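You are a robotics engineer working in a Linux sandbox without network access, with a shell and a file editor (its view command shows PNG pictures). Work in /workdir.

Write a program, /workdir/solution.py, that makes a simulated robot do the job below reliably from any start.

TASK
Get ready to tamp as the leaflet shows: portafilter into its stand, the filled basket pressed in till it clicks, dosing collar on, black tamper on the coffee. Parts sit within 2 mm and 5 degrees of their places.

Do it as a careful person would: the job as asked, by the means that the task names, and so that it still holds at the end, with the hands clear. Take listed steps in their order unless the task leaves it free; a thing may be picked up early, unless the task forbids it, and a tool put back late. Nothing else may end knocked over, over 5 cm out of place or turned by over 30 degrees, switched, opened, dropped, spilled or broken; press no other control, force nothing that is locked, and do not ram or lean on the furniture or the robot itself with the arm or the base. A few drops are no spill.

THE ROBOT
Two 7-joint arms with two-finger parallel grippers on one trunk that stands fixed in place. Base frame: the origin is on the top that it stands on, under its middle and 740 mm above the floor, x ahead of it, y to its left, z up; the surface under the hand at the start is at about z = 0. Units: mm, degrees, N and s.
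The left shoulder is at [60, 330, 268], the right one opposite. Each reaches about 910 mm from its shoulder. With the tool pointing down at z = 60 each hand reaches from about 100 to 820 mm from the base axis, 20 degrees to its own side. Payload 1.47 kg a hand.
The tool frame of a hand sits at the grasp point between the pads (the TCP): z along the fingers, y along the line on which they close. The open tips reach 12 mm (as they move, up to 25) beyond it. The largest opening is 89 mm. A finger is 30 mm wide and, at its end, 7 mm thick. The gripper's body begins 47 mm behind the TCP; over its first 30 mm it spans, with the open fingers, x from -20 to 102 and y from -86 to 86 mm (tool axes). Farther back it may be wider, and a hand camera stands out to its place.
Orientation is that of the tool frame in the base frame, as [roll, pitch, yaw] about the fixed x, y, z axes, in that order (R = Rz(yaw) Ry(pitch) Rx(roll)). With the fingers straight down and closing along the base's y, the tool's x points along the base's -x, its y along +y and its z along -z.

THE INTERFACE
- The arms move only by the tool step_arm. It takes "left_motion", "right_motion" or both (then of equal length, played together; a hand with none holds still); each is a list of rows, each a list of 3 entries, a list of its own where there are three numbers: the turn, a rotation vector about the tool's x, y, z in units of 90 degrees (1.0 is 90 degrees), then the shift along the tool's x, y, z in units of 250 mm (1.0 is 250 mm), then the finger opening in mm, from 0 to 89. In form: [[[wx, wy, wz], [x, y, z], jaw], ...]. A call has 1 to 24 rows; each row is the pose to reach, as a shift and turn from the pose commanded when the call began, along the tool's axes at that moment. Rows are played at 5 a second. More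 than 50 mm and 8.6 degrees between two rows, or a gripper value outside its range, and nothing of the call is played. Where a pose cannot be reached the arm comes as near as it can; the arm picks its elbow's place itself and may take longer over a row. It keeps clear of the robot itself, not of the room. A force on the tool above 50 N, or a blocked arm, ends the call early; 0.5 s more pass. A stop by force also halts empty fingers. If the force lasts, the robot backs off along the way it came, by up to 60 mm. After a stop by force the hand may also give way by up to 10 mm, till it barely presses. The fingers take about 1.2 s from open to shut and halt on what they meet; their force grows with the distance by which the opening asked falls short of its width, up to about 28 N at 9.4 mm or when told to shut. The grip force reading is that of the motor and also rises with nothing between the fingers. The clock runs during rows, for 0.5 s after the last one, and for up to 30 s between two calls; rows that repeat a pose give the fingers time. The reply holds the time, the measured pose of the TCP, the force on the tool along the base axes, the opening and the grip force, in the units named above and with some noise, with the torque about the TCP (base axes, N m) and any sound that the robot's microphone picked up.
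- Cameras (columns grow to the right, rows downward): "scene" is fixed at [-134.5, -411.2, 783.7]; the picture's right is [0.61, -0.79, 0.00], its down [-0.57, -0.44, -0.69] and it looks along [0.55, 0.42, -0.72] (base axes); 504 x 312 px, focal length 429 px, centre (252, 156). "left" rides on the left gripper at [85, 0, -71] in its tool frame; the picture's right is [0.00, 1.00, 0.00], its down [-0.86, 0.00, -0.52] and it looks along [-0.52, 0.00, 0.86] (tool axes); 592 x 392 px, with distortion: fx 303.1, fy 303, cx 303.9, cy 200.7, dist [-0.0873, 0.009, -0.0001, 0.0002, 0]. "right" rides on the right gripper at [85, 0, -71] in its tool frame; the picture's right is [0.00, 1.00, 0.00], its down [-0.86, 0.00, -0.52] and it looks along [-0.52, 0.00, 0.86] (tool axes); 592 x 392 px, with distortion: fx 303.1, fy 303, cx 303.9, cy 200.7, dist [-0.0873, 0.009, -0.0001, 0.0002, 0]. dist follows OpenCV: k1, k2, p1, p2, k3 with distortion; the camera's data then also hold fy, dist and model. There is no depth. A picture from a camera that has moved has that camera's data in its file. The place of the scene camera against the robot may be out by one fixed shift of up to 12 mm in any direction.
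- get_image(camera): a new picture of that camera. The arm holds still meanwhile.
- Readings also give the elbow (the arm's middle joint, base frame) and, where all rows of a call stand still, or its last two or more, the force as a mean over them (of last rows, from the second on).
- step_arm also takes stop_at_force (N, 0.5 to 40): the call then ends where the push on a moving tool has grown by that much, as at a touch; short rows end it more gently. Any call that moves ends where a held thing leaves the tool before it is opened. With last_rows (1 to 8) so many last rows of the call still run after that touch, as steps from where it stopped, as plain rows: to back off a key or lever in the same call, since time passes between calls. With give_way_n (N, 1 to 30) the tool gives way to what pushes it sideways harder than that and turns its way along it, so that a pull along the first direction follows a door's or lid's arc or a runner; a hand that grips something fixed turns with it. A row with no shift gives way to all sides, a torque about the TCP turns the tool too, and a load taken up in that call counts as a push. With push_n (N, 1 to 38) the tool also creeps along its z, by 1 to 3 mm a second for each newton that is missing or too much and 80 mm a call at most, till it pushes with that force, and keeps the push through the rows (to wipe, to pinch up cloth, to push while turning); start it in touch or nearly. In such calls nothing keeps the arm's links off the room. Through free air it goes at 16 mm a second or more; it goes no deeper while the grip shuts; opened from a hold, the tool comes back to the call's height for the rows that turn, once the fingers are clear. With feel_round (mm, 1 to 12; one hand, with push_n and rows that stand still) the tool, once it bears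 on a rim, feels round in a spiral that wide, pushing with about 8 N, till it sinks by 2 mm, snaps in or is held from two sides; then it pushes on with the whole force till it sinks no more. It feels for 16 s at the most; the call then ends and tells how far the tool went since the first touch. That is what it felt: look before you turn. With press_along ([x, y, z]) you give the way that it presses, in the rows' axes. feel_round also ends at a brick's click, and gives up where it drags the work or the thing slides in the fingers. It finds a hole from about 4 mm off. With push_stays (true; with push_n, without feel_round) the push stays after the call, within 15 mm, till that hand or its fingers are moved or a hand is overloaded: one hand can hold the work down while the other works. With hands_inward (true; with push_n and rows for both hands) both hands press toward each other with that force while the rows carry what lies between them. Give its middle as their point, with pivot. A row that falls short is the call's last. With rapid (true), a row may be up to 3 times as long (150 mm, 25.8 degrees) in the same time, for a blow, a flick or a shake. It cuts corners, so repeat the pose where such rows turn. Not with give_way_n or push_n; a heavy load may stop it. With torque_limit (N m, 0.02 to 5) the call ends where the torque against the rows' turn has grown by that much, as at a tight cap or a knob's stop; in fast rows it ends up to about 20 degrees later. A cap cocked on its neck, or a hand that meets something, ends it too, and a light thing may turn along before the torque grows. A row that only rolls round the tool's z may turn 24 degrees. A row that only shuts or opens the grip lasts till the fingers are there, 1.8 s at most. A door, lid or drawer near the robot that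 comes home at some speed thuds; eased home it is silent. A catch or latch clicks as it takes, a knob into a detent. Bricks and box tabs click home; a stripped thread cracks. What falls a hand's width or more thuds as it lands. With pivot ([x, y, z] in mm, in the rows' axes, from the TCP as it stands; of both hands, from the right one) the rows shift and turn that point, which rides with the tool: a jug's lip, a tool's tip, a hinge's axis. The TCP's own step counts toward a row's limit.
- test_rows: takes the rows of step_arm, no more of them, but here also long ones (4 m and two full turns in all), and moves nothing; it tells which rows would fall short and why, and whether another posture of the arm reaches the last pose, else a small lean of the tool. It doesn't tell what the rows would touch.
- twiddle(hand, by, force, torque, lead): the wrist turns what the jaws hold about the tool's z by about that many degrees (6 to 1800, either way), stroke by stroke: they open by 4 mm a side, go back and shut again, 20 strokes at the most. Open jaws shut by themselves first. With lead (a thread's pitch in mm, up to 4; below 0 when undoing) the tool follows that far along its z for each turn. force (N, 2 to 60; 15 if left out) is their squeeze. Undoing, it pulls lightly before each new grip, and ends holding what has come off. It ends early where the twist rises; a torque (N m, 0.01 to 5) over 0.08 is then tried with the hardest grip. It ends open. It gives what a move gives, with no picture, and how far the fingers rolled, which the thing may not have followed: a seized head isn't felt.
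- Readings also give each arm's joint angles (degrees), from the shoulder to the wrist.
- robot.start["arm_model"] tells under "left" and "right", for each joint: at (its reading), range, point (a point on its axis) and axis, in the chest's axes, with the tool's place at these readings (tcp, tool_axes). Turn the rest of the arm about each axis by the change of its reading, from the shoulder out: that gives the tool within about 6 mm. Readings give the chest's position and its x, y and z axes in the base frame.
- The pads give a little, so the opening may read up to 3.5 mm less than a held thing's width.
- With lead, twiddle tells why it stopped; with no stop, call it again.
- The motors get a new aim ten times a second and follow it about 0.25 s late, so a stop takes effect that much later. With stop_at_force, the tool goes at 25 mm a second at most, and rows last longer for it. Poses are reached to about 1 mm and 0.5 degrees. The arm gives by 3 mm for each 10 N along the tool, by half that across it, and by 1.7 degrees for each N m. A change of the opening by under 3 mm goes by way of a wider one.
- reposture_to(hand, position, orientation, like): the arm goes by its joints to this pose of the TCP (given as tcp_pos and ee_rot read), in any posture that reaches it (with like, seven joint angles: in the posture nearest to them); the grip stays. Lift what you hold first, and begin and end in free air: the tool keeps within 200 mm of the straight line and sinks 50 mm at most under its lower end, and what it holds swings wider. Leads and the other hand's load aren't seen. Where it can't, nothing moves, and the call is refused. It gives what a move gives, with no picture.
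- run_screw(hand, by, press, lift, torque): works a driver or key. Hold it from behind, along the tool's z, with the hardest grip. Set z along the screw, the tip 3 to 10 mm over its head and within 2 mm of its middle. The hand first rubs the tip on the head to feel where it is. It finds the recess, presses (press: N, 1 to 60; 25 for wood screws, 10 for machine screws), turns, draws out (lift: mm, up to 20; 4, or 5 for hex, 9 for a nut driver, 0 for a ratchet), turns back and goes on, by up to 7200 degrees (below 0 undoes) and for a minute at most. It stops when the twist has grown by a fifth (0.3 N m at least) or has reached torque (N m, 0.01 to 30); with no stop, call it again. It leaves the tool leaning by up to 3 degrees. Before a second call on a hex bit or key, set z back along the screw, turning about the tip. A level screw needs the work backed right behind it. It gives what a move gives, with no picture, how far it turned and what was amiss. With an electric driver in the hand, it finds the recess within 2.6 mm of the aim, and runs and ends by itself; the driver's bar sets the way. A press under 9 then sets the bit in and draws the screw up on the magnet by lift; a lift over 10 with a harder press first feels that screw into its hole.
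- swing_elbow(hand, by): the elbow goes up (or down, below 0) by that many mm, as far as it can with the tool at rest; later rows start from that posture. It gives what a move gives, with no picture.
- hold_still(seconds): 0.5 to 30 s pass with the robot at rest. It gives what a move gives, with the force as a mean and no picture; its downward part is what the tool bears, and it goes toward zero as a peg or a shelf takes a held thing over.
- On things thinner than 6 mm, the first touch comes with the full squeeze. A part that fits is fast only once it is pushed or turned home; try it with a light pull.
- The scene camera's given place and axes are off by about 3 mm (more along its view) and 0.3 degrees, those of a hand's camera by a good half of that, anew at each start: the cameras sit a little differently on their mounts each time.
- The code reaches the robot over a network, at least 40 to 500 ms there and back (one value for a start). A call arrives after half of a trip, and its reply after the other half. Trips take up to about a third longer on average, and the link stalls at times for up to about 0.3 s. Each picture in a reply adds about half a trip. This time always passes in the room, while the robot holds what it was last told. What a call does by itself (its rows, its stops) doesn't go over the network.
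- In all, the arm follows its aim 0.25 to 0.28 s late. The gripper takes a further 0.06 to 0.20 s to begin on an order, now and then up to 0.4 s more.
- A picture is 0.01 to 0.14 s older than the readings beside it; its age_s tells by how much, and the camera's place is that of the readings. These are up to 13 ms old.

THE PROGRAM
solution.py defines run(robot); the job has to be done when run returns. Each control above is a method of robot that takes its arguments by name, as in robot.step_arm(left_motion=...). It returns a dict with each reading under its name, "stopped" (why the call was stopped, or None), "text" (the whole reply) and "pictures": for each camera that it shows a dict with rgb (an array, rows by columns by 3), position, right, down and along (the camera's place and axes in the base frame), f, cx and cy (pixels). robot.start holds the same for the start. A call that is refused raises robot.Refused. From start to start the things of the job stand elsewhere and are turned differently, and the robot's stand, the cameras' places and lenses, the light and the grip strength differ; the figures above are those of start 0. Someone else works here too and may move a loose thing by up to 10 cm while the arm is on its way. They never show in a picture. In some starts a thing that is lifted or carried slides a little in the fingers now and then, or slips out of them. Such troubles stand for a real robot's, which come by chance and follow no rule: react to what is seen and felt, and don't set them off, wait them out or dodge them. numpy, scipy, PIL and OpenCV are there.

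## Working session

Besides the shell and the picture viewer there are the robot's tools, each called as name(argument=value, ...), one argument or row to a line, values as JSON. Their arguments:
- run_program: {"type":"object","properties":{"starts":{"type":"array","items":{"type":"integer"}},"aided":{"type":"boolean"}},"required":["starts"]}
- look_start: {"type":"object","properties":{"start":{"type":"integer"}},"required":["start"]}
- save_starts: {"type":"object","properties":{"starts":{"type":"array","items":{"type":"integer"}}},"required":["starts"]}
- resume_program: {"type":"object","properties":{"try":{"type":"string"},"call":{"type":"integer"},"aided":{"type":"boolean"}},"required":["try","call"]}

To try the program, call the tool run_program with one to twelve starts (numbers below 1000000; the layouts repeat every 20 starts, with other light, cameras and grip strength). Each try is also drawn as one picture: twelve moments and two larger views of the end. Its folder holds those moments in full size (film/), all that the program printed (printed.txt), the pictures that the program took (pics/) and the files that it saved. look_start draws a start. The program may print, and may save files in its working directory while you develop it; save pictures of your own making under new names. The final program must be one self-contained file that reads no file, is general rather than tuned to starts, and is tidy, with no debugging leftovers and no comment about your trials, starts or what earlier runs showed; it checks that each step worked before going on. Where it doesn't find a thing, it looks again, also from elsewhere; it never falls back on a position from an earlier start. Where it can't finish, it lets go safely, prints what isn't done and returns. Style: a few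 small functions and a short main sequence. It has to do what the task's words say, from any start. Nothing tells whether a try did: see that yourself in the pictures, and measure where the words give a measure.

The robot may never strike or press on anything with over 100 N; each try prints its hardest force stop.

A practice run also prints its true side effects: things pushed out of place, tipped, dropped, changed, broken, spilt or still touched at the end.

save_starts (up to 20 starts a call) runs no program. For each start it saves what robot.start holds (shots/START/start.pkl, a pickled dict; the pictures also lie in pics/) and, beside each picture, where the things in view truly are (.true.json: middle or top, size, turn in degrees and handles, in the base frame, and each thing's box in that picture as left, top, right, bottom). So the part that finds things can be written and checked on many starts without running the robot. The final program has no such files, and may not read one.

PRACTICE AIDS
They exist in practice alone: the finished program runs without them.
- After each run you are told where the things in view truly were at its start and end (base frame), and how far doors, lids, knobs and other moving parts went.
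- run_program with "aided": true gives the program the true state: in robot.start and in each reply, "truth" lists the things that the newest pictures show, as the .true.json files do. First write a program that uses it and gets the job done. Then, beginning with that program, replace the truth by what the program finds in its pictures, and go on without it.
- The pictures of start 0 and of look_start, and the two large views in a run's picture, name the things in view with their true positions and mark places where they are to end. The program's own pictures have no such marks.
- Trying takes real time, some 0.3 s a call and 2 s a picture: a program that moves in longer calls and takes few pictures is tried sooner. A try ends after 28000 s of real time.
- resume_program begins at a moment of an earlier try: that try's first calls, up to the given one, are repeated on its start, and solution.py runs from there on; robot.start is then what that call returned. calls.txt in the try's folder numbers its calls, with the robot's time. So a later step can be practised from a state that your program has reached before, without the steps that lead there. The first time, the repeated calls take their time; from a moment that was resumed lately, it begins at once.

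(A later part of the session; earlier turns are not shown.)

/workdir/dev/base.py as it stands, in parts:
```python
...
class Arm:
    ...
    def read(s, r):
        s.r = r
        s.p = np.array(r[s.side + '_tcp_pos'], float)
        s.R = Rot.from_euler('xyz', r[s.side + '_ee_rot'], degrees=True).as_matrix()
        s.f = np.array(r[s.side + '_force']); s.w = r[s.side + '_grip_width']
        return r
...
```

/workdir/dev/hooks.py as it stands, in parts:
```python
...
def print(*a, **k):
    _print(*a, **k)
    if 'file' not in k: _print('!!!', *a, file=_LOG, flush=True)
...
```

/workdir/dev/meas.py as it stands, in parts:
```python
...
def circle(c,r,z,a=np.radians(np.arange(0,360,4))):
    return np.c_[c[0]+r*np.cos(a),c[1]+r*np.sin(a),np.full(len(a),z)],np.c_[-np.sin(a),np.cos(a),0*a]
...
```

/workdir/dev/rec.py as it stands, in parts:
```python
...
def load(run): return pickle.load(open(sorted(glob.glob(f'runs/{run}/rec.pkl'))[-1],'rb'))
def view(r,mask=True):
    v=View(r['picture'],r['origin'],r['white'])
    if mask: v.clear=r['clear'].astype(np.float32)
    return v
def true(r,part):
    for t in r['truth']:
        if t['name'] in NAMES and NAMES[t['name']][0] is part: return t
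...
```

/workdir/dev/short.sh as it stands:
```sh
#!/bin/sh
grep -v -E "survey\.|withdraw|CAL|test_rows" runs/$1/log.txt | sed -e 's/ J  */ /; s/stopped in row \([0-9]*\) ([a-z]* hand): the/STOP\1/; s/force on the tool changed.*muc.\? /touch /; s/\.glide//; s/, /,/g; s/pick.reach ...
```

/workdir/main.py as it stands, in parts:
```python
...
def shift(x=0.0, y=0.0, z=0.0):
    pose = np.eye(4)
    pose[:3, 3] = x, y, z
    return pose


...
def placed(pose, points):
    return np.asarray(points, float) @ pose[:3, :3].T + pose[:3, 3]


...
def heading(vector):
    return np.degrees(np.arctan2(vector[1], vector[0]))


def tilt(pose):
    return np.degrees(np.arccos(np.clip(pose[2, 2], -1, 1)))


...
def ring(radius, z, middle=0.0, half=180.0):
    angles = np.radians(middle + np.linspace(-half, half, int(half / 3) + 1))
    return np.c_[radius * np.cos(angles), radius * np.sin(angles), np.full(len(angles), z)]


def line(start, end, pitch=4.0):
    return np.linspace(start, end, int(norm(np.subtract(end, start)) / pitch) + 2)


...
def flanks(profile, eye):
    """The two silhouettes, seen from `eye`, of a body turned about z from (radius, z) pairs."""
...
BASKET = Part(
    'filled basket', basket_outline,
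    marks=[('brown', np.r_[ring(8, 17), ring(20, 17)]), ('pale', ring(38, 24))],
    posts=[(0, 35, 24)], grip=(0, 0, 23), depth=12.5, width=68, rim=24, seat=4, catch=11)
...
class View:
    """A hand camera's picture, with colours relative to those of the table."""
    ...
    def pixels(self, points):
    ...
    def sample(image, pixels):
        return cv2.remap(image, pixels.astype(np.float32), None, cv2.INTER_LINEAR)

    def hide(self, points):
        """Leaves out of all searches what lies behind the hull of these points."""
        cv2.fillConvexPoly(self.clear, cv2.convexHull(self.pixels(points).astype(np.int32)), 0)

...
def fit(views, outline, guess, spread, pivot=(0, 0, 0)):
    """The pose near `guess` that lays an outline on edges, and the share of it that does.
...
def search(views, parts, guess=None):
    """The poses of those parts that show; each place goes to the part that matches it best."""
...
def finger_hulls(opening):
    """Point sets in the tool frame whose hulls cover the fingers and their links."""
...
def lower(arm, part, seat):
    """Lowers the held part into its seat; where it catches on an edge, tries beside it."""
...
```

```bash
cd /workdir && for r in runs/02[135]_* runs/018_*; do grep -h -B1 "is not in the hand" $r/log.txt | grep -v "^--" | paste - - | awk -v r=$r '{print r, $0}' | sed -e 's/ F .* w / w /' | cut -c6-230; done
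```

```text
021_start27 30 51.9 pick.rise.glide l [243.5, 239.7, 144.4] [178.9, -7.2, 115.9] w 0.1 J  stopped in row 8 (left hand): the held thing left the tool; the comman 	!!! portafilter: the portafilter is not in the hand
021_start45 26 47.9 pick.rise.glide l [311.0, 170.4, 119.1] [179.3, -1.1, 144.9] w 0.0 J  stopped in row 8 (left hand): the held thing left the tool; the comman 	!!! portafilter: the portafilter is not in the hand
021_start45 98 167.7 aim.travel.carry.glide r [319.8, -232.4, 163.5] [167.0, 8.3, 19.8] w 0.0 J  stopped in row 4 (right hand): the held thing left the tool; the comma 	!!! filled basket: the filled basket is not in the hand
021_start45 261 404.9 pick.rise.glide r [341.6, -356.3, 186.7] [-179.4, -0.1, -90.2] w 0.0 J  stopped in row 8 (right hand): the held thing left the tool; the comma 	!!! tamper: the tamper is not in the hand
021_start46 71 127.7 pick.rise.glide r [224.2, -152.2, 148.7] [-179.8, 1.1, -75.0] w 0.2 J  stopped in row 8 (right hand): the held thing left the tool; the comma ['heard: thud']	!!! filled basket: the filled basket is not in
021_start46 94 169.3 pick.rise.glide r [229.0, -150.1, 137.3] [-179.6, 0.7, -75.1] w 0.2 J  stopped in row 8 (right hand): the held thing left the tool; the comma 	!!! filled basket: the filled basket is not in the hand
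021_start46 117 210.0 pick.rise.glide r [227.6, -151.3, 121.3] [-179.8, 0.3, -75.4] w 0.0 J  stopped in row 8 (right hand): the held thing left the tool; the comma 	!!! filled basket: the filled basket is not in the hand
021_start50 211 378.9 pick.rise.glide r [446.7, -487.2, 166.0] [-180.0, -0.1, 105.2] w 0.1 J  stopped in row 7 (right hand): the held thing left the tool; the comma 	!!! tamper: the tamper is not in the hand
021_start53 190 298.0 pick.rise.glide r [367.1, -286.3, 182.4] [-179.5, -0.7, -89.9] w 0.0 J  stopped in row 8 (right hand): the held thing left the tool; the comma 	!!! tamper: the tamper is not in the hand
023_start58 147 266.8 aim.travel.carry.glide r [286.7, -295.0, 157.8] [-176.6, 13.8, 19.4] w 1.6 J  stopped in row 2 (right hand): the held thing left the tool; the comma ['heard: thud']	!!! dosing collar: the dosing collar i
023_start58 187 353.6 put_back.rise.glide r [155.2, -426.4, 230.3] [178.9, 22.0, -45.4] w 0.3 J  stopped in row 13 (right hand): the held thing left the tool; the comm ['heard: thud']	!!! dosing collar: the dosing collar is n
023_start58 238 473.0 aim.travel.carry.glide r [435.7, -312.6, 167.6] [-179.7, 0.7, -17.4] w 0.1 J  stopped in row 14 (right hand): the held thing left the tool; the comm ['heard: thud']	!!! dosing collar: the dosing collar i
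023_start58 282 559.6 aim.travel.carry.glide r [373.7, -74.7, 152.5] [179.6, -13.5, -0.5] w 3.1 J  stopped in row 5 (right hand): the held thing left the tool; the comma ['heard: thud']	!!! dosing collar: the dosing collar is
023_start62 151 310.0 pick.rise.glide r [284.0, -193.0, 136.2] [179.9, 0.4, 135.0] w 0.0 J  stopped in row 8 (right hand): the held thing left the tool; the comma 	!!! dosing collar: the dosing collar is not in the hand
025_start27 76 135.2 pick.lift.rise.glide r [220.8, -295.7, 150.9] [179.1, 16.1, 44.8] w 0.1 J  stopped in row 8 (right hand): the held thing left the tool; the comma 	!!! filled basket: the filled basket is not in the hand
025_start27 99 176.9 pick.lift.rise.glide r [224.4, -294.0, 148.8] [-179.8, 13.1, 45.0] w 0.0 J  stopped in row 8 (right hand): the held thing left the tool; the comma 	!!! filled basket: the filled basket is not in the hand
025_start45 94 154.4 pick.lift.rise.glide r [135.5, -219.3, 130.3] [-179.9, 19.6, 44.9] w 0.0 J  stopped in row 8 (right hand): the held thing left the tool; the comma 	!!! filled basket: the filled basket is not in the hand
025_start46 26 48.4 pick.lift.rise.glide l [269.4, 321.2, 115.4] [-173.9, -5.8, 52.7] w 0.0 J  stopped in row 8 (left hand): the held thing left the tool; the comman 	!!! portafilter: the portafilter is not in the hand
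025_start46 100 173.8 aim.travel.carry.glide r [266.0, -77.9, 154.5] [179.3, 1.0, -73.9] w 0.2 J  stopped in row 5 (right hand): the held thing left the tool; the comma ['heard: thud']	!!! filled basket: the filled basket is 
025_start73 182 320.7 pick.lift.rise.glide r [227.0, -308.6, 123.4] [172.2, -5.1, -133.9] w 0.1 J  stopped in row 8 (right hand): the held thing left the tool; the comma 	!!! filled basket: the filled basket is not in the han
025_start73 264 475.6 pick.lift.rise.glide r [406.0, -166.1, 140.9] [179.8, 0.8, 150.0] w 0.2 J  stopped in row 8 (right hand): the held thing left the tool; the comma 	!!! dosing collar: the dosing collar is not in the hand
025_start73 287 524.3 pick.lift.rise.glide r [397.6, -179.7, 142.7] [-179.7, 4.1, 135.1] w 0.2 J  stopped in row 8 (right hand): the held thing left the tool; the comma 	!!! dosing collar: the dosing collar is not in the hand
018_start21 26 50.0 pick.rise.glide l [211.0, 99.0, 50.4] [179.6, 3.4, 166.0] w 21.0 J   	!!! portafilter: the portafilter is not in the hand
018_start21 99 187.0 pick.rise.glide r [290.9, -365.8, 131.9] [178.7, 0.4, -90.0] w 0.0 J  stopped in row 8 (right hand): the held thing left the tool; the comma 	!!! filled basket: the filled basket is not in the hand
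018_start22 29 53.8 pick.rise.glide l [315.9, 250.6, 139.5] [-177.0, 4.3, -165.1] w 0.0 J  stopped in row 7 (left hand): the held thing left the tool; the comman 	!!! portafilter: the portafilter is not in the hand
018_start22 98 178.3 put.aim.travel r [313.7, 23.6, 187.0] [-179.8, 12.8, 43.3] w 0.0 J [52, 6, 2, 115, 2, 72, 9] stopped (right hand): the held thing left the tool; the commanded pose ['heard: thud', 'stopped (right hand): t
018_start23 162 246.5 pick.rise.glide r [394.9, -334.4, 192.9] [-179.4, 0.0, -90.1] w 0.0 J  stopped in row 7 (right hand): the held thing left the tool; the comma 	!!! tamper: the tamper is not in the hand
018_start27 27 46.0 pick.set_jaw.glide l [242.8, 241.5, 69.6] [179.9, 1.9, 116.2] w 0.0 J   	!!! portafilter: the portafilter is not in the hand
018_start27 93 162.4 pick.rise.glide r [219.5, -297.3, 58.6] [-179.8, 12.6, 44.9] w 67.9 J   	!!! filled basket: the filled basket is not in the hand
018_start27 211 340.8 pick.rise.glide r [341.9, -304.0, 208.6] [-179.8, -0.3, -90.1] w 0.0 J   	!!! tamper: the tamper is not in the hand
018_start31 89 138.2 put.aim.travel r [341.0, -421.2, 158.8] [-180.0, -0.9, -90.0] w 0.0 J [-19, -30, 1, 157, 0, 53, 73] stopped (right hand): the held thing left the tool; the commanded pose ['stopped (right hand): the held 
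```

```bash
cd /workdir && cat dev/rec.py dev/model.py dev/e5.py; python3 - <<'E'
import sys; sys.path.insert(0,'dev')
from rec import *
R=load('025_start46')
ims=[]
for i in (23,25,27,29):
    r=R[i]; t=[t for t in r['truth'] if 'filled' in t['name']]
    print(i,r['side'],t)
    ims.append(r['picture']['rgb'][...,::-1])
cv2.imwrite('pics/a.png',np.vstack([np.hstack(ims[:2]),np.hstack(ims[2:])]))
E
```

```text
import sys,glob,pickle; sys.path.insert(0,'.'); sys.path.insert(0,'dev')
from main import *
from t_search import err,NAMES
np.set_printoptions(precision=1,suppress=True,linewidth=170)
PARTS={p.name:p for p in STACK+[EMPTY_BASKET,TOPPLED,UPTURNED]}
def load(run): return pickle.load(open(sorted(glob.glob(f'runs/{run}/rec.pkl'))[-1],'rb'))
def view(r,mask=True):
    v=View(r['picture'],r['origin'],r['white'])
    if mask: v.clear=r['clear'].astype(np.float32)
    return v
def true(r,part):
    for t in r['truth']:
        if t['name'] in NAMES and NAMES[t['name']][0] is part: return t
def draw(r,fits=None,scale=1.0,label=''):
    v=view(r); im=(255*(r['picture']['rgb'][...,::-1]/255.)**.8).astype(np.uint8).copy()
    cs,_=cv2.findContours((v.clear<.5).astype(np.uint8),cv2.RETR_LIST,cv2.CHAIN_APPROX_SIMPLE); cv2.drawContours(im,cs,-1,(255,128,0),1)
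    for f in (r['fits'] if fits is None else fits):
        for c in PARTS[f['part']].outline(placed(inv(f['pose']),v.origin)):
            c=c[np.isfinite(c).all(1)]
            for u in v.pixels(placed(f['pose'],c))[::2]: cv2.circle(im,tuple(np.round(u*16).astype(int)),12,(0,255,0),-1,cv2.LINE_AA,4)
        label+=f" {f['sup']:.2f}"
    im=cv2.resize(im,None,fx=scale,fy=scale,interpolation=cv2.INTER_AREA); cv2.putText(im,label,(5,18),0,.55,(0,255,255),2); return im
def sheet(ims,cols,name='pics/a.png'):
    while len(ims)%cols: ims.append(ims[0]*0)
    cv2.imwrite(name,np.vstack([np.hstack(ims[i:i+cols]) for i in range(0,len(ims),cols)]))
if __name__=='__main__':   # rec.py cols scale run:ids ...
    ims=[]
    for a in sys.argv[3:]:
        run,ids=a.split(':'); R=load(run)
        ims+=[draw(R[int(i)],scale=float(sys.argv[2]),label=f'{run[-7:]}:{i}') for i in ids.split(',')]
    sheet(ims,int(sys.argv[1]))
MODEL = {'left': {'at': [39.77, -13.23, -1.73, 109.77, -0.4, 83.46, -141.85], 'range': [[-175.0, 175.0], [-116.0, 118.0], [-175.0, 175.0], [-3.0, 181.0], [-175.0, 175.0], [-95.0, 178.0], [-175.0, 175.0]], 'point': [[60.0, 330.0, 0.0], [60.0, 330.0, 0.0], [8.5, 372.9, 285.3], [48.7, 341.4, 297.3], [323.7, 126.3, 335.2], [323.7, 126.3, 335.2], [383.4, 79.4, 238.2]], 'axis': [[0.0, 0.0, -1.0], [0.6397, 0.7686, 0.0], [0.1759, -0.1464, -0.9735], [0.6168, 0.7871, -0.0069], [-0.7815, 0.6135, 0.114], [0.6175, 0.7866, 0.0], [0.0, 0.0, 1.0]], 'slides': [False, False, False, False, False, False, False], 'tcp': [383.4, 79.4, 88.4], 'tool_axes': [[-1.0, -0.0004, 0.0001], [-0.0004, 1.0, 0.0], [0.0, 0.0, -1.0]]}, 'right': {'at': [70.94, -47.29, -42.22, 132.45, -29.67, 86.73, -138.87], 'range': [[-175.0, 175.0], [-116.0, 118.0], [-175.0, 175.0], [-3.0, 181.0], [-175.0, 175.0], [-95.0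, 178.0], [-175.0, 175.0]], 'point': [[60.0, -330.0, 0.0], [60.0, -330.0, 0.0], [-10.3, -533.5, 198.8], [31.7, -520.1, 227.4], [317.2, -321.3, 275.3], [317.2, -321.3, 275.3], [374.5, -271.3, 178.4]], 'axis': [[0.0, 0.0, 1.0], [-0.9452, 0.3265, 0.0], [-0.2399, -0.6945, 0.6783], [-0.5511, 0.6727, 0.4938], [0.7516, 0.6572, -0.0563], [-0.6582, 0.7528, -0.0005], [0.0009, 0.0001, -1.0]], 'slides': [False, False, False, False, False, False, False], 'tcp': [374.6, -271.3, 28.6], 'tool_axes': [[-1.0, -0.0007, -0.0009], [-0.0007, 1.0, 0.0001], [0.0009, 0.0001, -1.0]]}}

def run(robot):
    robot.start.setdefault('arm_model', MODEL)
    arms, scene = [Arm(robot, 'left'), Arm(robot, 'right')], {}
    for arm in arms:
        arm.jaw = 88.0; arm.withdraw(); arm.calibrate()
    print(install(arms, COLLAR, scene))
    for arm in arms: arm.withdraw()
23 right [{'name': 'filled coffee basket', 'centre': [98.0, -191.0, 12.0], 'size': [68.0, 68.0, 24.0], 'yaw': 102.0, 'tilt': 180, 'foot_top_z': [0.0, 24.0]}]
25 right [{'name': 'filled coffee basket', 'centre': [98.0, -191.0, 12.0], 'size': [68.0, 68.0, 24.0], 'yaw': 102.0, 'tilt': 180, 'foot_top_z': [0.0, 24.0]}]
27 right [{'name': 'filled coffee basket', 'centre': [98.0, -191.0, 12.0], 'size': [68.0, 68.0, 24.0], 'yaw': 102.0, 'tilt': 180, 'foot_top_z': [0.0, 24.0]}]
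29 right [{'name': 'filled coffee basket', 'centre': [98.0, -191.0, 12.0], 'size': [68.0, 68.0, 24.0], 'yaw': 102.0, 'tilt': 180, 'foot_top_z': [0.0, 24.0]}]
```

View /workdir/pics/a.png

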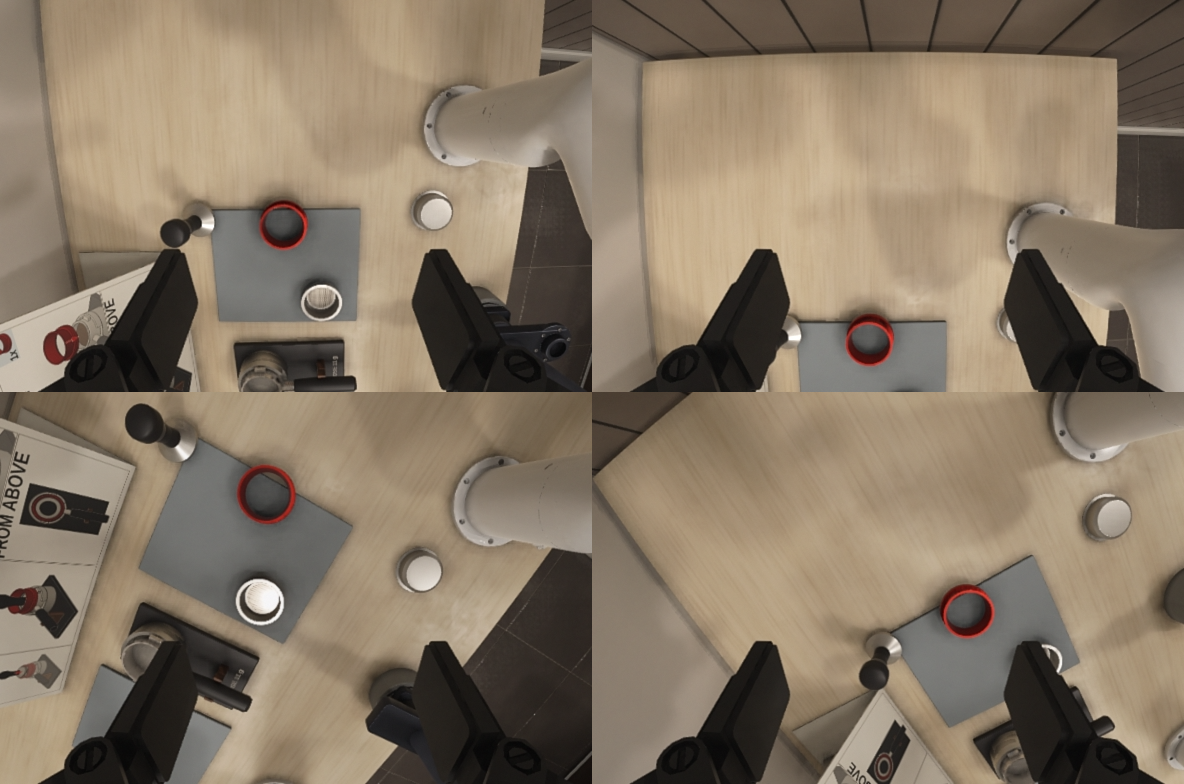

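```bash
cd /workdir && python3 - <<'E'
import sys; sys.path.insert(0,'dev')
from rec import *
R=load('025_start46')
ims=[]
for i in (23,27,29):
    r=R[i]; v=view(r); P=shift(98,-191,0)
    c=v.pixels(placed(P,[0,0,12])); x0,y0=(c-32).astype(int)
    im=cv2.resize(r['picture']['rgb'][y0:y0+64,x0:x0+64,::-1],None,fx=6,fy=6,interpolation=cv2.INTER_CUBIC); im2=im.copy()
    for rad,z,col in ((34.4,0.5,(0,255,0)),(27,24,(0,0,255)),(29.5,20,(255,0,0))):
        for u in v.pixels(placed(P,ring(rad,z))): cv2.circle(im2,tuple(((u-[x0,y0]+.5)*6).astype(int)),1,col,-1)
    ims.append(np.vstack([im,im2]))
    for name in ('pale','grey','thing','ground','edge'):
        print(i,name,[round(float(v.sample(v.colours[name],v.pixels(placed(P,ring(rad,24)))[None]).mean()),2) for rad in (8,16,22,27,32,40,48)])
cv2.imwrite('pics/a.png',np.hstack(ims))
E
sh dev/short.sh 025_start73 | sed -n '/FIT aim.*portaf/,/does not go home/p' | cut -c1-190 | head -24
```

```text
23 pale [1.0, 1.0, 1.0, 1.0, 1.0, 0.99, 1.0]
23 grey [0.4, 0.4, 0.47, 0.91, 0.33, 0.32, 0.2]
23 thing [0.4, 0.4, 0.47, 0.91, 0.33, 0.33, 0.2]
23 ground [0.6, 0.6, 0.53, 0.09, 0.67, 0.67, 0.8]
23 edge [0.0, 0.01, 0.99, 1.0, 0.83, 0.38, 0.21]
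27 pale [1.0, 1.0, 1.0, 1.0, 0.9, 0.98, 1.0]
27 grey [0.22, 0.27, 0.36, 0.86, 0.36, 0.32, 0.22]
27 thing [0.22, 0.27, 0.36, 0.87, 0.47, 0.34, 0.22]
27 ground [0.78, 0.73, 0.64, 0.13, 0.53, 0.66, 0.78]
27 edge [0.0, 0.0, 0.98, 1.0, 0.75, 0.34, 0.15]
29 pale [1.0, 1.0, 1.0, 1.0, 1.0, 0.87, 0.99]
29 grey [0.78, 0.8, 0.72, 0.8, 0.25, 0.14, 0.2]
29 thing [0.78, 0.8, 0.72, 0.8, 0.25, 0.27, 0.21]
29 ground [0.22, 0.2, 0.28, 0.2, 0.75, 0.73, 0.79]
29 edge [0.0, 0.0, 0.88, 0.99, 0.61, 0.31, 0.25]
   FIT aim [19] portafilter 0.49 [359.2   4.8  39.5] tilt 0.0 moved [1.3 0.3] ERR [ 0.   0.2 -0.5 -0.2  0. ]
89 169.8 put.lower r [360.6,8.5,131.3] [-179.2,20.7,66.0] F [-0.3,-0.7,0.5] w 68.9 
90 171.7 put.lower r [360.7,8.2,106.8] [-179.2,20.7,66.0] F [-0.4,-0.1,-0.6] w 68.9 
   FIT check_hold [20] filled basket 0.60 [358.6   5.8  72.8] tilt 0.8 moved [1.3 1. ] ERR [0.7 1.7 0.8 0.  0.8]
93 174.6 put.lower r [360.5,8.5,106.9] [179.8,21.0,65.6] F [0.0,-0.9,-0.4] w 68.9 
94 178.3 put.lower r [361.5,8.8,92.8] [179.8,21.0,65.6] F [1.3,0.9,-1.2] w 68.9 STOP14 force on the tool changed by as mu 
95 179.4 put.lower.rise r [361.1,8.3,107.1] [179.9,21.0,65.6] F [0.2,0.3,-0.6] w 68.9 
   FIT check_hold [21] filled basket 0.64 [358.1   1.3  72.2] tilt 7.8 moved [4.5 7.8] ERR [-0.3  0.8  0.1  0.  -0.2]
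98 182.6 put.lower r [361.6,8.0,108.6] [-179.8,13.5,65.2] F [0.2,-0.5,-0.3] w 68.9 
99 186.0 put.lower r [361.7,7.6,96.1] [-179.4,13.4,65.3] F [0.9,-0.1,-0.1] w 68.9 STOP13 force on the tool changed by as mu 
100 187.0 put.lower.rise r [361.1,7.1,107.9] [-179.4,13.4,65.3] F [-0.3,0.2,-0.9] w 68.9 
   FIT check_hold [22] filled basket 0.57 [360.3   5.6  72.4] tilt 3.4 moved [1.3 3.5] ERR [ 0.   0.9 -0.7  0.  -0.6]
103 190.0 put.lower r [359.6,9.0,107.6] [-179.6,16.8,65.7] F [0.9,-0.3,-0.4] w 68.9 
104 193.3 put.lower r [360.7,9.6,96.4] [-179.6,16.8,65.7] F [0.8,-0.6,0.6] w 68.9 STOP12 force on the tool changed by as mu 
105 194.3 put.lower.rise r [360.1,9.5,107.8] [-179.6,16.7,65.7] F [0.9,-0.1,-1.4] w 68.9 
   FIT check_hold [23] filled basket 0.60 [358.9   7.7  73.3] tilt 1.6 moved [2.  1.5] ERR [-0.2  1.4  0.3  0.   0.6]
108 197.3 put.lower r [360.5,7.0,107.9] [179.8,18.0,65.5] F [-0.4,1.0,0.0] w 68.9 
109 200.8 put.lower r [360.7,6.2,95.3] [179.8,18.0,65.5] F [0.2,0.8,0.6] w 68.9 STOP14 force on the tool changed by as mu 
110 201.9 put.lower.rise r [359.9,6.4,106.6] [179.9,18.1,65.2] F [-0.1,-1.2,-1.0] w 68.9 
   FIT check_hold [24] filled basket 0.62 [358.1   1.7  72.4] tilt 4.4 moved [2.3 4.5] ERR [ 0.4  1.5  0.3  0.  -0.6]
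113 204.8 put.lower r [360.7,7.7,107.2] [-179.4,13.9,65.2] F [0.5,-0.1,-0.6] w 68.9 
114 210.1 put.lower r [361.8,8.1,84.4] [-179.4,13.8,65.3] F [-0.2,0.0,0.7] w 68.9 STOP22 force on the tool changed by as mu 
115 211.7 put.lower r [361.9,8.1,84.3] [-179.4,13.8,65.2] F [1.1,-0.5,0.5] w 68.9 STOP4 touch 
   FIT check_hold [25] filled basket 0.49 [361.2   7.6  49.1] tilt 7.5 moved [1.9 7.5] ERR [-0.3  0.2 -0.   0.  -0.5]
```

View /workdir/pics/a.png

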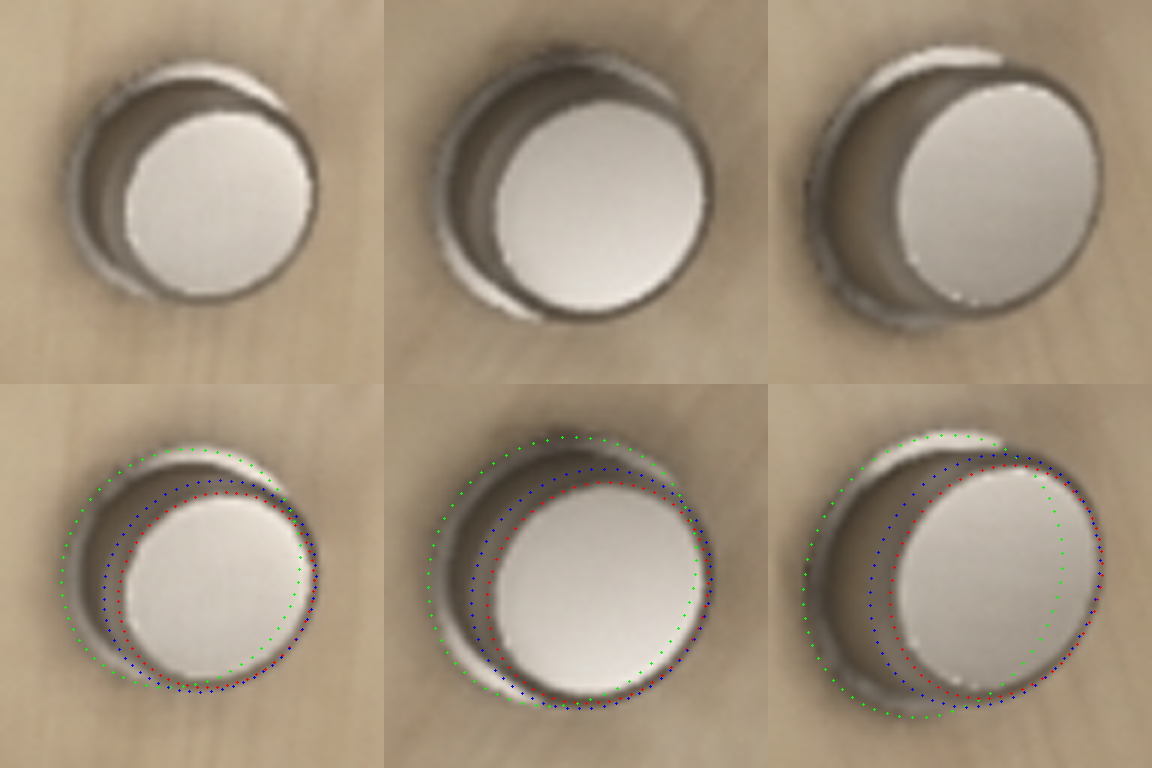

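```bash
cd /workdir && sh dev/short.sh 025_start73 | sed -n '/^115 /,/does not go home/p' | grep -v rise | cut -c1-140 | sed -e 's/filled basket//; s/force on the tool changed by as mu//' | head -44
```

```text
115 211.7 put.lower r [361.9,8.1,84.3] [-179.4,13.8,65.2] F [1.1,-0.5,0.5] w 68.9 STOP4 touch 
   FIT check_hold [25]  0.49 [361.2   7.6  49.1] tilt 7.5 moved [1.9 7.5] ERR [-0.3  0.2 -0.   0.  -0.5]
   FIT check_hold [26]  0.58 [361.9  11.4  74.5] tilt 8.6 moved [3.9 1.4] ERR [1.1 2.8 1.3 0.  0.6]
121 218.0 put.lower r [358.6,7.5,105.4] [-178.9,22.4,65.9] F [0.1,0.1,0.0] w 68.9 
122 220.8 put.lower r [359.1,8.0,97.2] [-178.9,22.3,65.8] F [0.0,-0.3,0.5] w 68.9 STOP10  
   FIT check_hold [27]  0.61 [357.1   3.9  72.1] tilt 3.4 moved [1.7 3.4] ERR [ 1.4  2.6  1.1  0.  -0.6]
126 224.8 put.lower r [360.5,5.3,106.4] [-179.0,19.0,65.3] F [0.0,0.3,0.4] w 68.9 
127 228.2 put.lower r [361.0,6.9,94.1] [-179.0,19.1,65.3] F [-0.5,0.6,0.3] w 68.9 STOP12  
   FIT check_hold [28]  0.61 [359.3   1.3  73.6] tilt 6.5 moved [3.3 6.2] ERR [0.8 1.5 0.6 0.  0.5]
131 232.4 put.lower r [361.1,6.2,108.1] [-178.7,12.5,66.0] F [0.0,-0.8,0.5] w 68.9 
132 235.5 put.lower r [361.9,7.3,95.9] [-178.7,12.6,65.8] F [0.1,0.5,-0.7] w 68.9 STOP11  
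   FIT check_hold [29]  0.61 [361.    5.3  72.1] tilt 1.0 moved [1.3 1. ] ERR [ 0.1  0.1  0.   0.  -0. ]
136 239.6 put.lower r [359.3,10.3,107.8] [-179.5,12.9,65.6] F [0.3,0.0,-0.2] w 68.9 
137 242.7 put.lower r [359.8,9.0,96.6] [-179.5,12.9,65.6] F [1.1,-0.8,-0.8] w 68.9 STOP11  
   FIT check_hold [30]  0.60 [358.    6.9  72.6] tilt 0.5 moved [0.4 0.4] ERR [-0.  -0.2 -0.4  0.  -0.5]
141 246.8 put.lower r [360.2,6.0,107.7] [-179.7,13.9,65.5] F [0.0,0.3,-0.5] w 68.9 
142 250.3 put.lower r [359.8,6.0,95.9] [-179.7,13.9,65.6] F [0.7,0.2,-0.8] w 68.9 STOP14  
   FIT check_hold [31]  0.65 [357.4   2.6  73.2] tilt 3.5 moved [1.4 3.3] ERR [-0.3  0.3  0.2  0.  -0.5]
146 254.3 put.lower r [361.1,9.5,108.3] [-179.8,10.4,65.0] F [-0.9,-0.7,-0.8] w 68.9 
147 257.8 put.lower r [361.3,9.2,94.2] [-179.8,10.4,65.0] F [-0.3,-0.9,0.2] w 68.9 STOP13  
   FIT check_hold [32]  0.56 [362.1  11.6  74.2] tilt 8.8 moved [5.3 8.9] ERR [0.3 2.  1.1 0.  0.8]
151 262.0 put.lower r [359.1,7.4,107.7] [-179.1,19.0,65.6] F [0.5,0.6,-1.0] w 68.9 
152 265.3 put.lower r [359.5,7.9,96.1] [-179.1,19.0,65.6] F [0.9,0.0,-0.3] w 68.9 STOP12  
   FIT check_hold [33]  0.63 [355.5   2.6  71.9] tilt 4.7 moved [3.9 5. ] ERR [ 0.   0.5 -0.2  0.   0.7]
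156 269.3 put.lower r [361.9,7.3,107.5] [-179.8,14.5,65.7] F [0.9,-0.1,-0.2] w 68.9 
157 272.8 put.lower r [361.7,7.6,95.7] [-179.9,14.6,65.7] F [0.1,-0.1,0.1] w 68.9 STOP13  
!!! : the filled basket does not go home
```

```bash
cd /workdir && python3 - <<'E'
import glob,re
for run in sorted(glob.glob('runs/02[135]_*')):
    L=open(run+'/log.txt').read().split('\n')
    seq=[];on=False;lean=None
    for i,l in enumerate(L):
        if l.startswith('   FIT aim'): on='portafilter' in l; 
        if on and 'put.lower.glide' in l:
            m=re.search(r'\[([^\]]*)\] \[([^\]]*)\]',l); p=eval(m[1]); e=eval(m[2])
            if lean is None: lean=(round(e[1]),round((e[0]+360)%360-180))
        if on and l.startswith('   FIT check_hold'):
            m=re.search(r'\[ ?([-\d. ]*)\] tilt ([\d.]*).*ERR \[(.*)\]',l)
            if m:
                z=float(m[1].split()[2]); e=[float(x) for x in m[3].split()]
                seq.append(f"{z:.0f}/t{float(m[2]):.0f}/e{(e[0]**2+e[1]**2)**.5:.1f}")
        if 'FIT inspect' in l: on=False
    print(run[5:],lean,' '.join(seq[:7]),len(seq))
E
```

```text
021_start21 (-12, 4) 74/t0/e0.2 55/t0/e0.2 2
021_start22 (13, 0) 73/t1/e1.6 48/t2/e0.6 2
021_start27 (22, 0) 72/t1/e2.0 50/t2/e0.6 2
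021_start45 (24, 0) 73/t0/e3.2 72/t4/e2.3 73/t0/e1.9 48/t1/e0.5 4
021_start46 (1, 0) 73/t1/e0.2 49/t0/e0.4 2
021_start49 (21, 0) 73/t0/e2.5 74/t1/e1.9 50/t2/e0.5 3
021_start50 (-12, 3) 75/t1/e0.6 51/t0/e0.5 2
021_start51 (0, 0) 71/t0/e0.7 72/t0/e0.3 70/t0/e0.5 70/t1/e0.6 49/t0/e1.0 5
021_start52 (-3, -1) 72/t0/e0.8 50/t0/e0.5 2
021_start53 (19, 1) 74/t1/e1.7 74/t0/e2.0 73/t0/e2.3 74/t1/e2.9 72/t3/e2.2 51/t1/e0.9 6
021_start54 (-4, -1) 73/t0/e0.5 73/t1/e0.2 72/t0/e0.4 49/t0/e0.4 4
021_start55 (1, -1) 73/t0/e0.7 73/t2/e1.8 73/t1/e0.7 73/t1/e0.9 50/t0/e0.7 5
023_start56 (20, 0) 73/t0/e3.1 73/t0/e2.4 73/t0/e1.7 48/t1/e0.4 4
023_start57 (17, 0) 73/t0/e1.6 50/t6/e1.3 74/t4/e0.7 73/t3/e0.9 73/t1/e1.6 50/t0/e1.1 6
023_start58 (11, 0) 72/t0/e0.8 48/t0/e0.5 2
023_start59 (-4, -1) 73/t0/e0.2 73/t1/e0.8 73/t1/e0.6 72/t0/e0.6 50/t1/e0.3 5
023_start60 (3, 0) 73/t1/e0.8 47/t0/e0.5 2
023_start61 (-14, 1) 73/t0/e0.0 50/t1/e0.4 2
023_start62 (13, 1) 74/t1/e1.1 73/t1/e0.4 74/t1/e0.7 53/t2/e2.0 4
023_start63 (0, 0) 73/t0/e0.3 48/t0/e1.0 2
023_start64 (24, -1) 72/t1/e1.4 52/t0/e1.7 2
023_start65 (22, 1) 73/t0/e2.3 52/t1/e0.7 2
023_start66 (1, 0) 73/t0/e0.6 73/t0/e0.6 52/t0/e0.5 3
023_start67 (17, 0) 72/t0/e0.7 73/t2/e0.4 73/t0/e0.4 74/t1/e1.5 50/t1/e0.2 5
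025_start27 (9, 2) 72/t0/e0.1 52/t0/e0.4 2
025_start45 (16, 0) 74/t1/e2.0 73/t3/e0.4 73/t0/e0.8 49/t0/e0.6 4
025_start46 None  0
025_start58 (12, 1) 74/t0/e0.5 73/t0/e0.7 73/t0/e0.6 75/t0/e0.0 52/t0/e0.8 5
025_start68 (13, 0) 73/t0/e0.7 49/t1/e1.2 2
025_start69 (19, 1) 71/t0/e2.0 74/t0/e1.9 51/t1/e1.4 3
025_start70 (-10, 3) 74/t0/e0.3 51/t1/e0.3 2
025_start71 (-1, 0) 71/t0/e0.5 49/t0/e0.4 2
025_start72 (8, 1) 72/t1/e0.4 50/t1/e1.1 2
025_start73 (21, 1) 73/t1/e1.8 72/t8/e0.9 72/t3/e0.9 73/t2/e1.4 72/t4/e1.6 49/t8/e0.4 74/t9/e3.0 20
025_start74 (4, -1) 74/t0/e0.4 49/t0/e0.4 2
025_start75 (-7, -1) 73/t0/e0.3 50/t0/e0.4 2
```

```bash
cd /workdir && python3 - <<'E'
import sys; sys.path.insert(0,'dev')
from rec import *
for run in sorted(r[5:] for r in glob.glob('runs/02[135]_*')):
    R=load(run); seq=[]; lean=None
    for i,r in enumerate(R):
        for f in r['fits']:
            if f['part']=='filled basket' and f['who']=='check_hold':
                t=true(r,BASKET)
                if t is None: continue
                e=placed(f['pose'],[0,0,12])-t['centre']; lean=np.degrees(np.arcsin(r['pose'][2,0]))
                sight=placed(f['pose'],[0,0,24])-r['origin']; sight/=norm(sight)
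                seq.append((i,f['pose'][2,3],e@sight,norm(e-(e@sight)*sight),len(r['fits'])))
    if lean is not None and abs(lean)>14:
        k=[j for j,s in enumerate(seq) if s[4]>1][0]
        print(run,round(lean),' '.join(f"[{s[0]}]z{s[1]:.0f}:{s[2]:.1f},{s[3]:.1f}" for s in seq[max(0,k-2):k+3]))
E
python3 dev/rec.py 2 1.0 025_start73:19,20 021_start45:25,26
```

```text
021_start27 -22 [20]z8:-1.3,0.4 [21]z115:-1.4,0.4 [22]z144:-1.0,0.5 [23]z72:-2.3,0.7 [24]z50:0.5,0.2
021_start45 -21 [25]z1:-2.6,0.3 [26]z114:-2.7,0.2 [27]z146:-2.7,0.4 [28]z73:-3.2,0.4 [29]z72:-2.4,0.3
021_start49 -20 [14]z9:-2.2,1.0 [15]z114:-1.6,0.6 [16]z146:-2.7,1.0 [17]z73:-2.4,0.9 [18]z74:-1.9,0.4
021_start53 -18 [15]z7:-1.9,0.7 [16]z115:-1.9,0.7 [17]z146:-2.0,1.2 [18]z74:-1.7,0.2 [19]z73:-1.9,0.7
023_start56 -20 [16]z1:-1.9,0.7 [17]z113:-2.4,0.8 [18]z145:-3.1,0.4 [19]z73:-3.5,0.4 [20]z73:-2.8,0.6
023_start57 -15 [16]z8:-0.7,0.9 [17]z115:-0.1,0.9 [18]z146:-1.8,0.5 [19]z73:-1.6,0.7 [20]z50:-1.2,0.6
023_start62 -15 [15]z7:1.0,0.3 [16]z114:1.0,0.4 [17]z144:-0.4,0.6 [18]z74:-0.8,0.9 [19]z73:0.7,0.3
023_start64 -25 [15]z5:-2.1,0.9 [16]z114:-2.5,0.4 [17]z145:-0.8,1.2 [18]z72:-1.5,0.1 [19]z52:-1.4,0.9
023_start65 -22 [17]z8:-4.7,0.7 [18]z114:-3.7,0.9 [19]z147:-2.8,0.7 [20]z73:-2.3,0.5 [21]z52:-0.4,0.6
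023_start67 -19 [15]z8:-0.7,0.3 [16]z115:-0.1,1.0 [17]z146:-0.9,0.4 [18]z72:-0.7,0.3 [19]z73:-0.2,0.4
025_start69 -19 [15]z9:-2.2,0.5 [16]z116:-2.6,0.9 [17]z145:-2.2,0.8 [18]z71:-1.9,0.6 [19]z74:-2.0,0.3
```

```bash
cd /workdir && python3 - <<'E'
import sys; sys.path.insert(0,'dev')
from rec import *
ims=[]
for run,i in (('023_start65',18),('021_start45',26),('023_start56',17)):
    r=load(run)[i]; v=view(r); f=r['fits'][0]; t=true(r,BASKET)
    P=f['pose']; T=shift(*(t['centre']-placed(P,[0,0,12])))@P
    c=v.pixels(placed(P,[0,0,20])); x0,y0=(c-[105,115]).astype(int); y0=min(y0,392-220)
    im=cv2.resize((255*(r['picture']['rgb'][y0:y0+220,x0:x0+210,::-1]/255.)**.7).astype(np.uint8),None,fx=2.4,fy=2.4,interpolation=cv2.INTER_CUBIC); im2=im.copy()
    for pose,col in ((P,(0,0,255)),(T,(0,255,0))):
        for cu in BASKET.outline(placed(inv(pose),v.origin)):
            for u in v.pixels(placed(pose,cu)): cv2.circle(im2,tuple(((u-[x0,y0]+.5)*2.4).astype(int)),1,col,-1)
    ims.append(np.vstack([im,im2]))
cv2.imwrite('pics/a.png',np.hstack(ims))
E
```

```text
(no output)
```

View /workdir/pics/a.png

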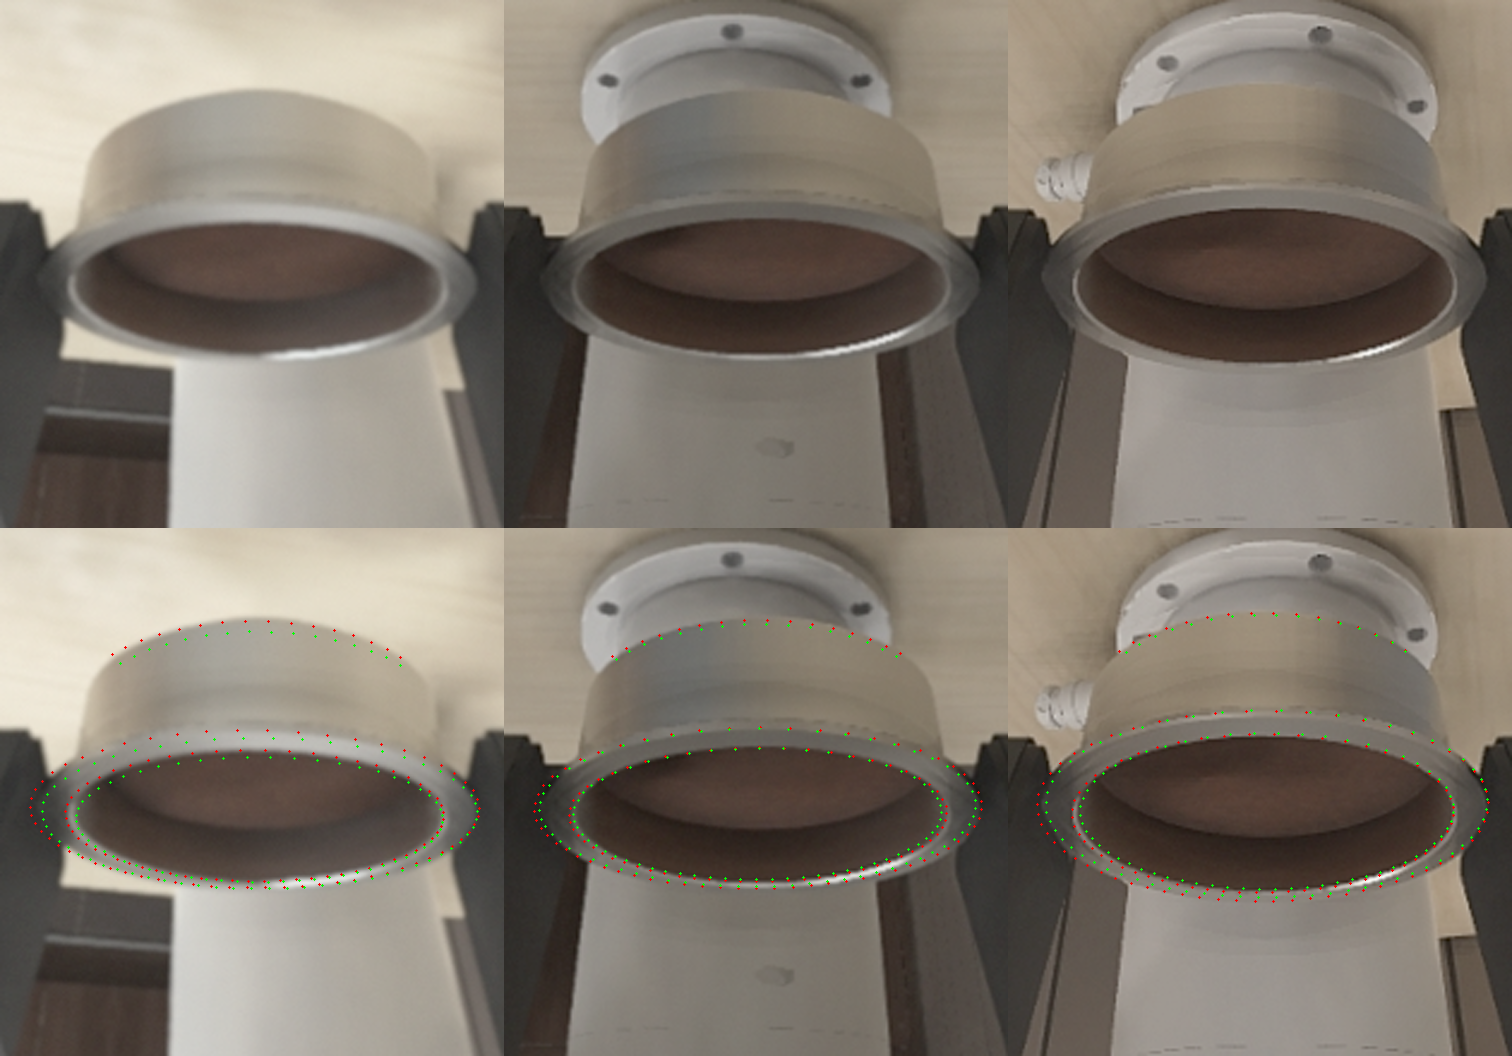

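```bash
cd /workdir && nproc && cat > dev/t_rim.py <<'E'
import sys; sys.path.insert(0,'dev')
from rec import *
from multiprocessing import Pool
import os
if not os.path.exists('dev/basket_views.pkl'):
    D=[]
    for run in sorted(r[5:] for r in glob.glob('runs/02[135]_*')):
        R=load(run); n=0
        for i,r in enumerate(R):
            for f in r['fits']:
                if f['part']=='filled basket' and f['who']=='check_hold' and n<5:
                    t=true(r,BASKET)
                    if t is None: continue
                    r=dict(r); 
                    D.append((run,i,r,f,t)); n+=1
    pickle.dump(D,open('dev/basket_views.pkl','wb'))
D=pickle.load(open('dev/basket_views.pkl','rb'))
def mk(r):
    v=View(r['picture'],r['origin'],r['white'])
    for hull in finger_hulls(r['width']): v.hide(placed(r['pose'],hull))
    return v
V=[mk(d[2]) for d in D]
lean=np.array([np.degrees(np.arcsin(-d[2]['pose'][2,0])) for d in D])
def one(a):
    k,name=a; run,i,r,f,t=D[k]
    p,s=fit([V[k]],OUT[name],f['guess'],[2.5,2.5,3,4,4,0],BASKET.grip)
    e=placed(p,[0,0,12])-t['centre']; x=r['pose'][:3,0]*[1,1,0]; x/=norm(x)
    return e@x, e@np.cross([0,0,1],x), e[2], s, tilt(p)-t['tilt']
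def report(names):
    with Pool() as P:
        for name in names:
            E=np.array(P.map(one,[(k,name) for k in range(len(D))]))
            s=f'{name:14s}'
            for lo,hi in((-30,-6),(-6,6),(6,16),(16,30)):
                m=(lean>lo)&(lean<=hi); s+=f' |{m.sum()} x {E[m,0].mean():+.2f}±{E[m,0].std():.2f} z {E[m,2].mean():+.2f} t{E[m,4].mean():.1f} s{E[m,3].mean():.2f}'
            print(s,f' y {E[:,1].std():.2f} rms {np.sqrt((E[:,:2]**2).sum(1).mean()):.2f} min s {E[:,3].min():.2f}',flush=True)
OUT={'old':basket_outline}
def make(zo=22.5,rf=31,zf=24,ri=29.2,zi=23.9,rb=30,zb=5,hb=45,fl=None,cof=None,ho=110,far=True):
    def o(eye):
        c=[ring(34.4,zo,heading(eye),ho),ring(ri,zi),ring(rb,zb,heading(eye),hb)]
        if far: c.append(ring(rf,zf,heading(-eye),60))
        if fl: c+=flanks([(fl,6),(fl,15)],eye)
        if cof: c.append(ring(cof[0],cof[1],heading(-eye),55))
        return c
    return o
if __name__=='__main__':
    exec(sys.argv[1]); report(OUT)
E
time python3 dev/t_rim.py "OUT.update(a=make(),b=make(far=False),c=make(zo=23.2,far=False),d=make(zo=23.8,far=False),e=make(zo=23.2,far=False,fl=29.7,hb=65),f=make(zo=22.5,rf=33,zf=23.5))"
```

```text
2
old            |17 x +0.08±0.36 z -0.30 t-0.3 s0.68 |65 x +0.15±0.55 z -0.06 t0.2 s0.68 |44 x +0.36±1.17 z +0.04 t0.4 s0.62 |51 x +1.54±0.92 z +0.47 t0.0 s0.59  y 0.39 rms 1.26 min s 0.46
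a              |17 x +0.26±0.44 z +0.00 t0.0 s0.55 |65 x +0.17±0.54 z -0.13 t0.4 s0.55 |44 x +0.37±0.98 z -0.05 t0.5 s0.58 |51 x +1.27±0.82 z +0.18 t0.3 s0.57  y 0.40 rms 1.11 min s 0.50
b              |17 x +0.11±0.39 z -0.12 t-0.2 s0.66 |65 x +0.12±0.50 z -0.08 t0.2 s0.66 |44 x +0.35±1.07 z -0.08 t0.5 s0.63 |51 x +1.33±0.83 z +0.29 t0.2 s0.62  y 0.39 rms 1.14 min s 0.55
c              |17 x +0.06±0.45 z -0.20 t-0.2 s0.67 |65 x +0.07±0.53 z -0.12 t0.2 s0.68 |44 x +0.27±0.95 z -0.16 t0.3 s0.69 |51 x +1.25±0.73 z +0.20 t0.1 s0.66  y 0.38 rms 1.06 min s 0.56
d              |17 x +0.04±0.33 z -0.24 t-0.2 s0.67 |65 x +0.17±0.51 z -0.03 t0.3 s0.69 |44 x +0.33±1.04 z -0.13 t0.4 s0.66 |51 x +1.51±0.86 z +0.36 t0.2 s0.63  y 0.40 rms 1.20 min s 0.53
e              |17 x +0.21±0.46 z -0.05 t-0.0 s0.60 |65 x +0.15±0.52 z -0.05 t0.2 s0.63 |44 x +0.33±0.80 z -0.12 t0.4 s0.66 |51 x +1.18±0.61 z +0.15 t0.1 s0.65  y 0.36 rms 0.98 min s 0.52
f              |17 x +0.08±0.68 z +0.13 t0.5 s0.54 |65 x +0.11±0.60 z +0.06 t0.4 s0.55 |44 x +0.33±1.06 z -0.09 t0.5 s0.56 |51 x +1.24±0.81 z +0.18 t0.3 s0.57  y 0.40 rms 1.13 min s 0.47
real	1m13.497s
user	2m18.776s
sys	0m2.339s
```

```bash
cd /workdir && cat > dev/t_rim2.py <<'E'
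import sys; sys.path.insert(0,'dev')
from t_rim import *
from scipy.ndimage import gaussian_filter
# meridian-plane evidence maps: mean edge strength along arcs at (r, z), by sector and lean group
rs=np.arange(26,37,.2); zs=np.arange(14,27,.2); RR,ZZ=np.meshgrid(rs,zs)
rows=[]
for lo,hi in((-30,-4),(-4,8),(15,30)):
    ims=[]
    for mid in (0,60,120,180):
        acc=np.zeros(RR.shape); n=np.zeros(RR.shape)+1e-6
        for k in np.where((lean>lo)&(lean<=hi))[0]:
            run,i,r,f,t=D[k]; v=V[k]; P=f['pose']
            if t['tilt']>1: continue
            T=shift(*np.array(t['centre'])-[0,0,12]); h=heading(placed(inv(T),v.origin))
            g=norm(np.dstack(v.slopes),axis=2); g=g/(g+.06)
            for a in (-12,0,12):
                for sg in (1,-1):
                    an=np.radians(h+sg*mid+a); px=v.pixels(placed(T,np.stack([RR*np.cos(an),RR*np.sin(an),ZZ],-1)))
                    c=v.sample(v.clear,px); acc+=c*v.sample(g,px); n+=c
        im=cv2.applyColorMap(np.clip(acc/n*400,0,255).astype(np.uint8)[::-1],cv2.COLORMAP_VIRIDIS); im=cv2.resize(im,None,fx=5,fy=5,interpolation=cv2.INTER_NEAREST)
        for r_ in range(26,37): cv2.line(im,(int((r_-26)*25+2),0),(int((r_-26)*25+2),8 if r_%5 else 400),(255,255,255),1)
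        for z_ in range(14,27): y=int((26.8-z_)*25+2); cv2.line(im,(0,y),(8 if z_%4 else 400,y),(255,255,255),1)
        for r_,z_ in((34.4,23.8),(29.2,23.9)): cv2.circle(im,(int((r_-26)*25+2),int((26.8-z_)*25+2)),4,(0,0,255),-1)
        ims.append(np.pad(im,((2,2),(2,2),(0,0))))
    rows.append(np.hstack(ims))
cv2.imwrite('pics/a.png',np.vstack(rows))
E
python3 dev/t_rim2.py
```

```text
(no output)
```

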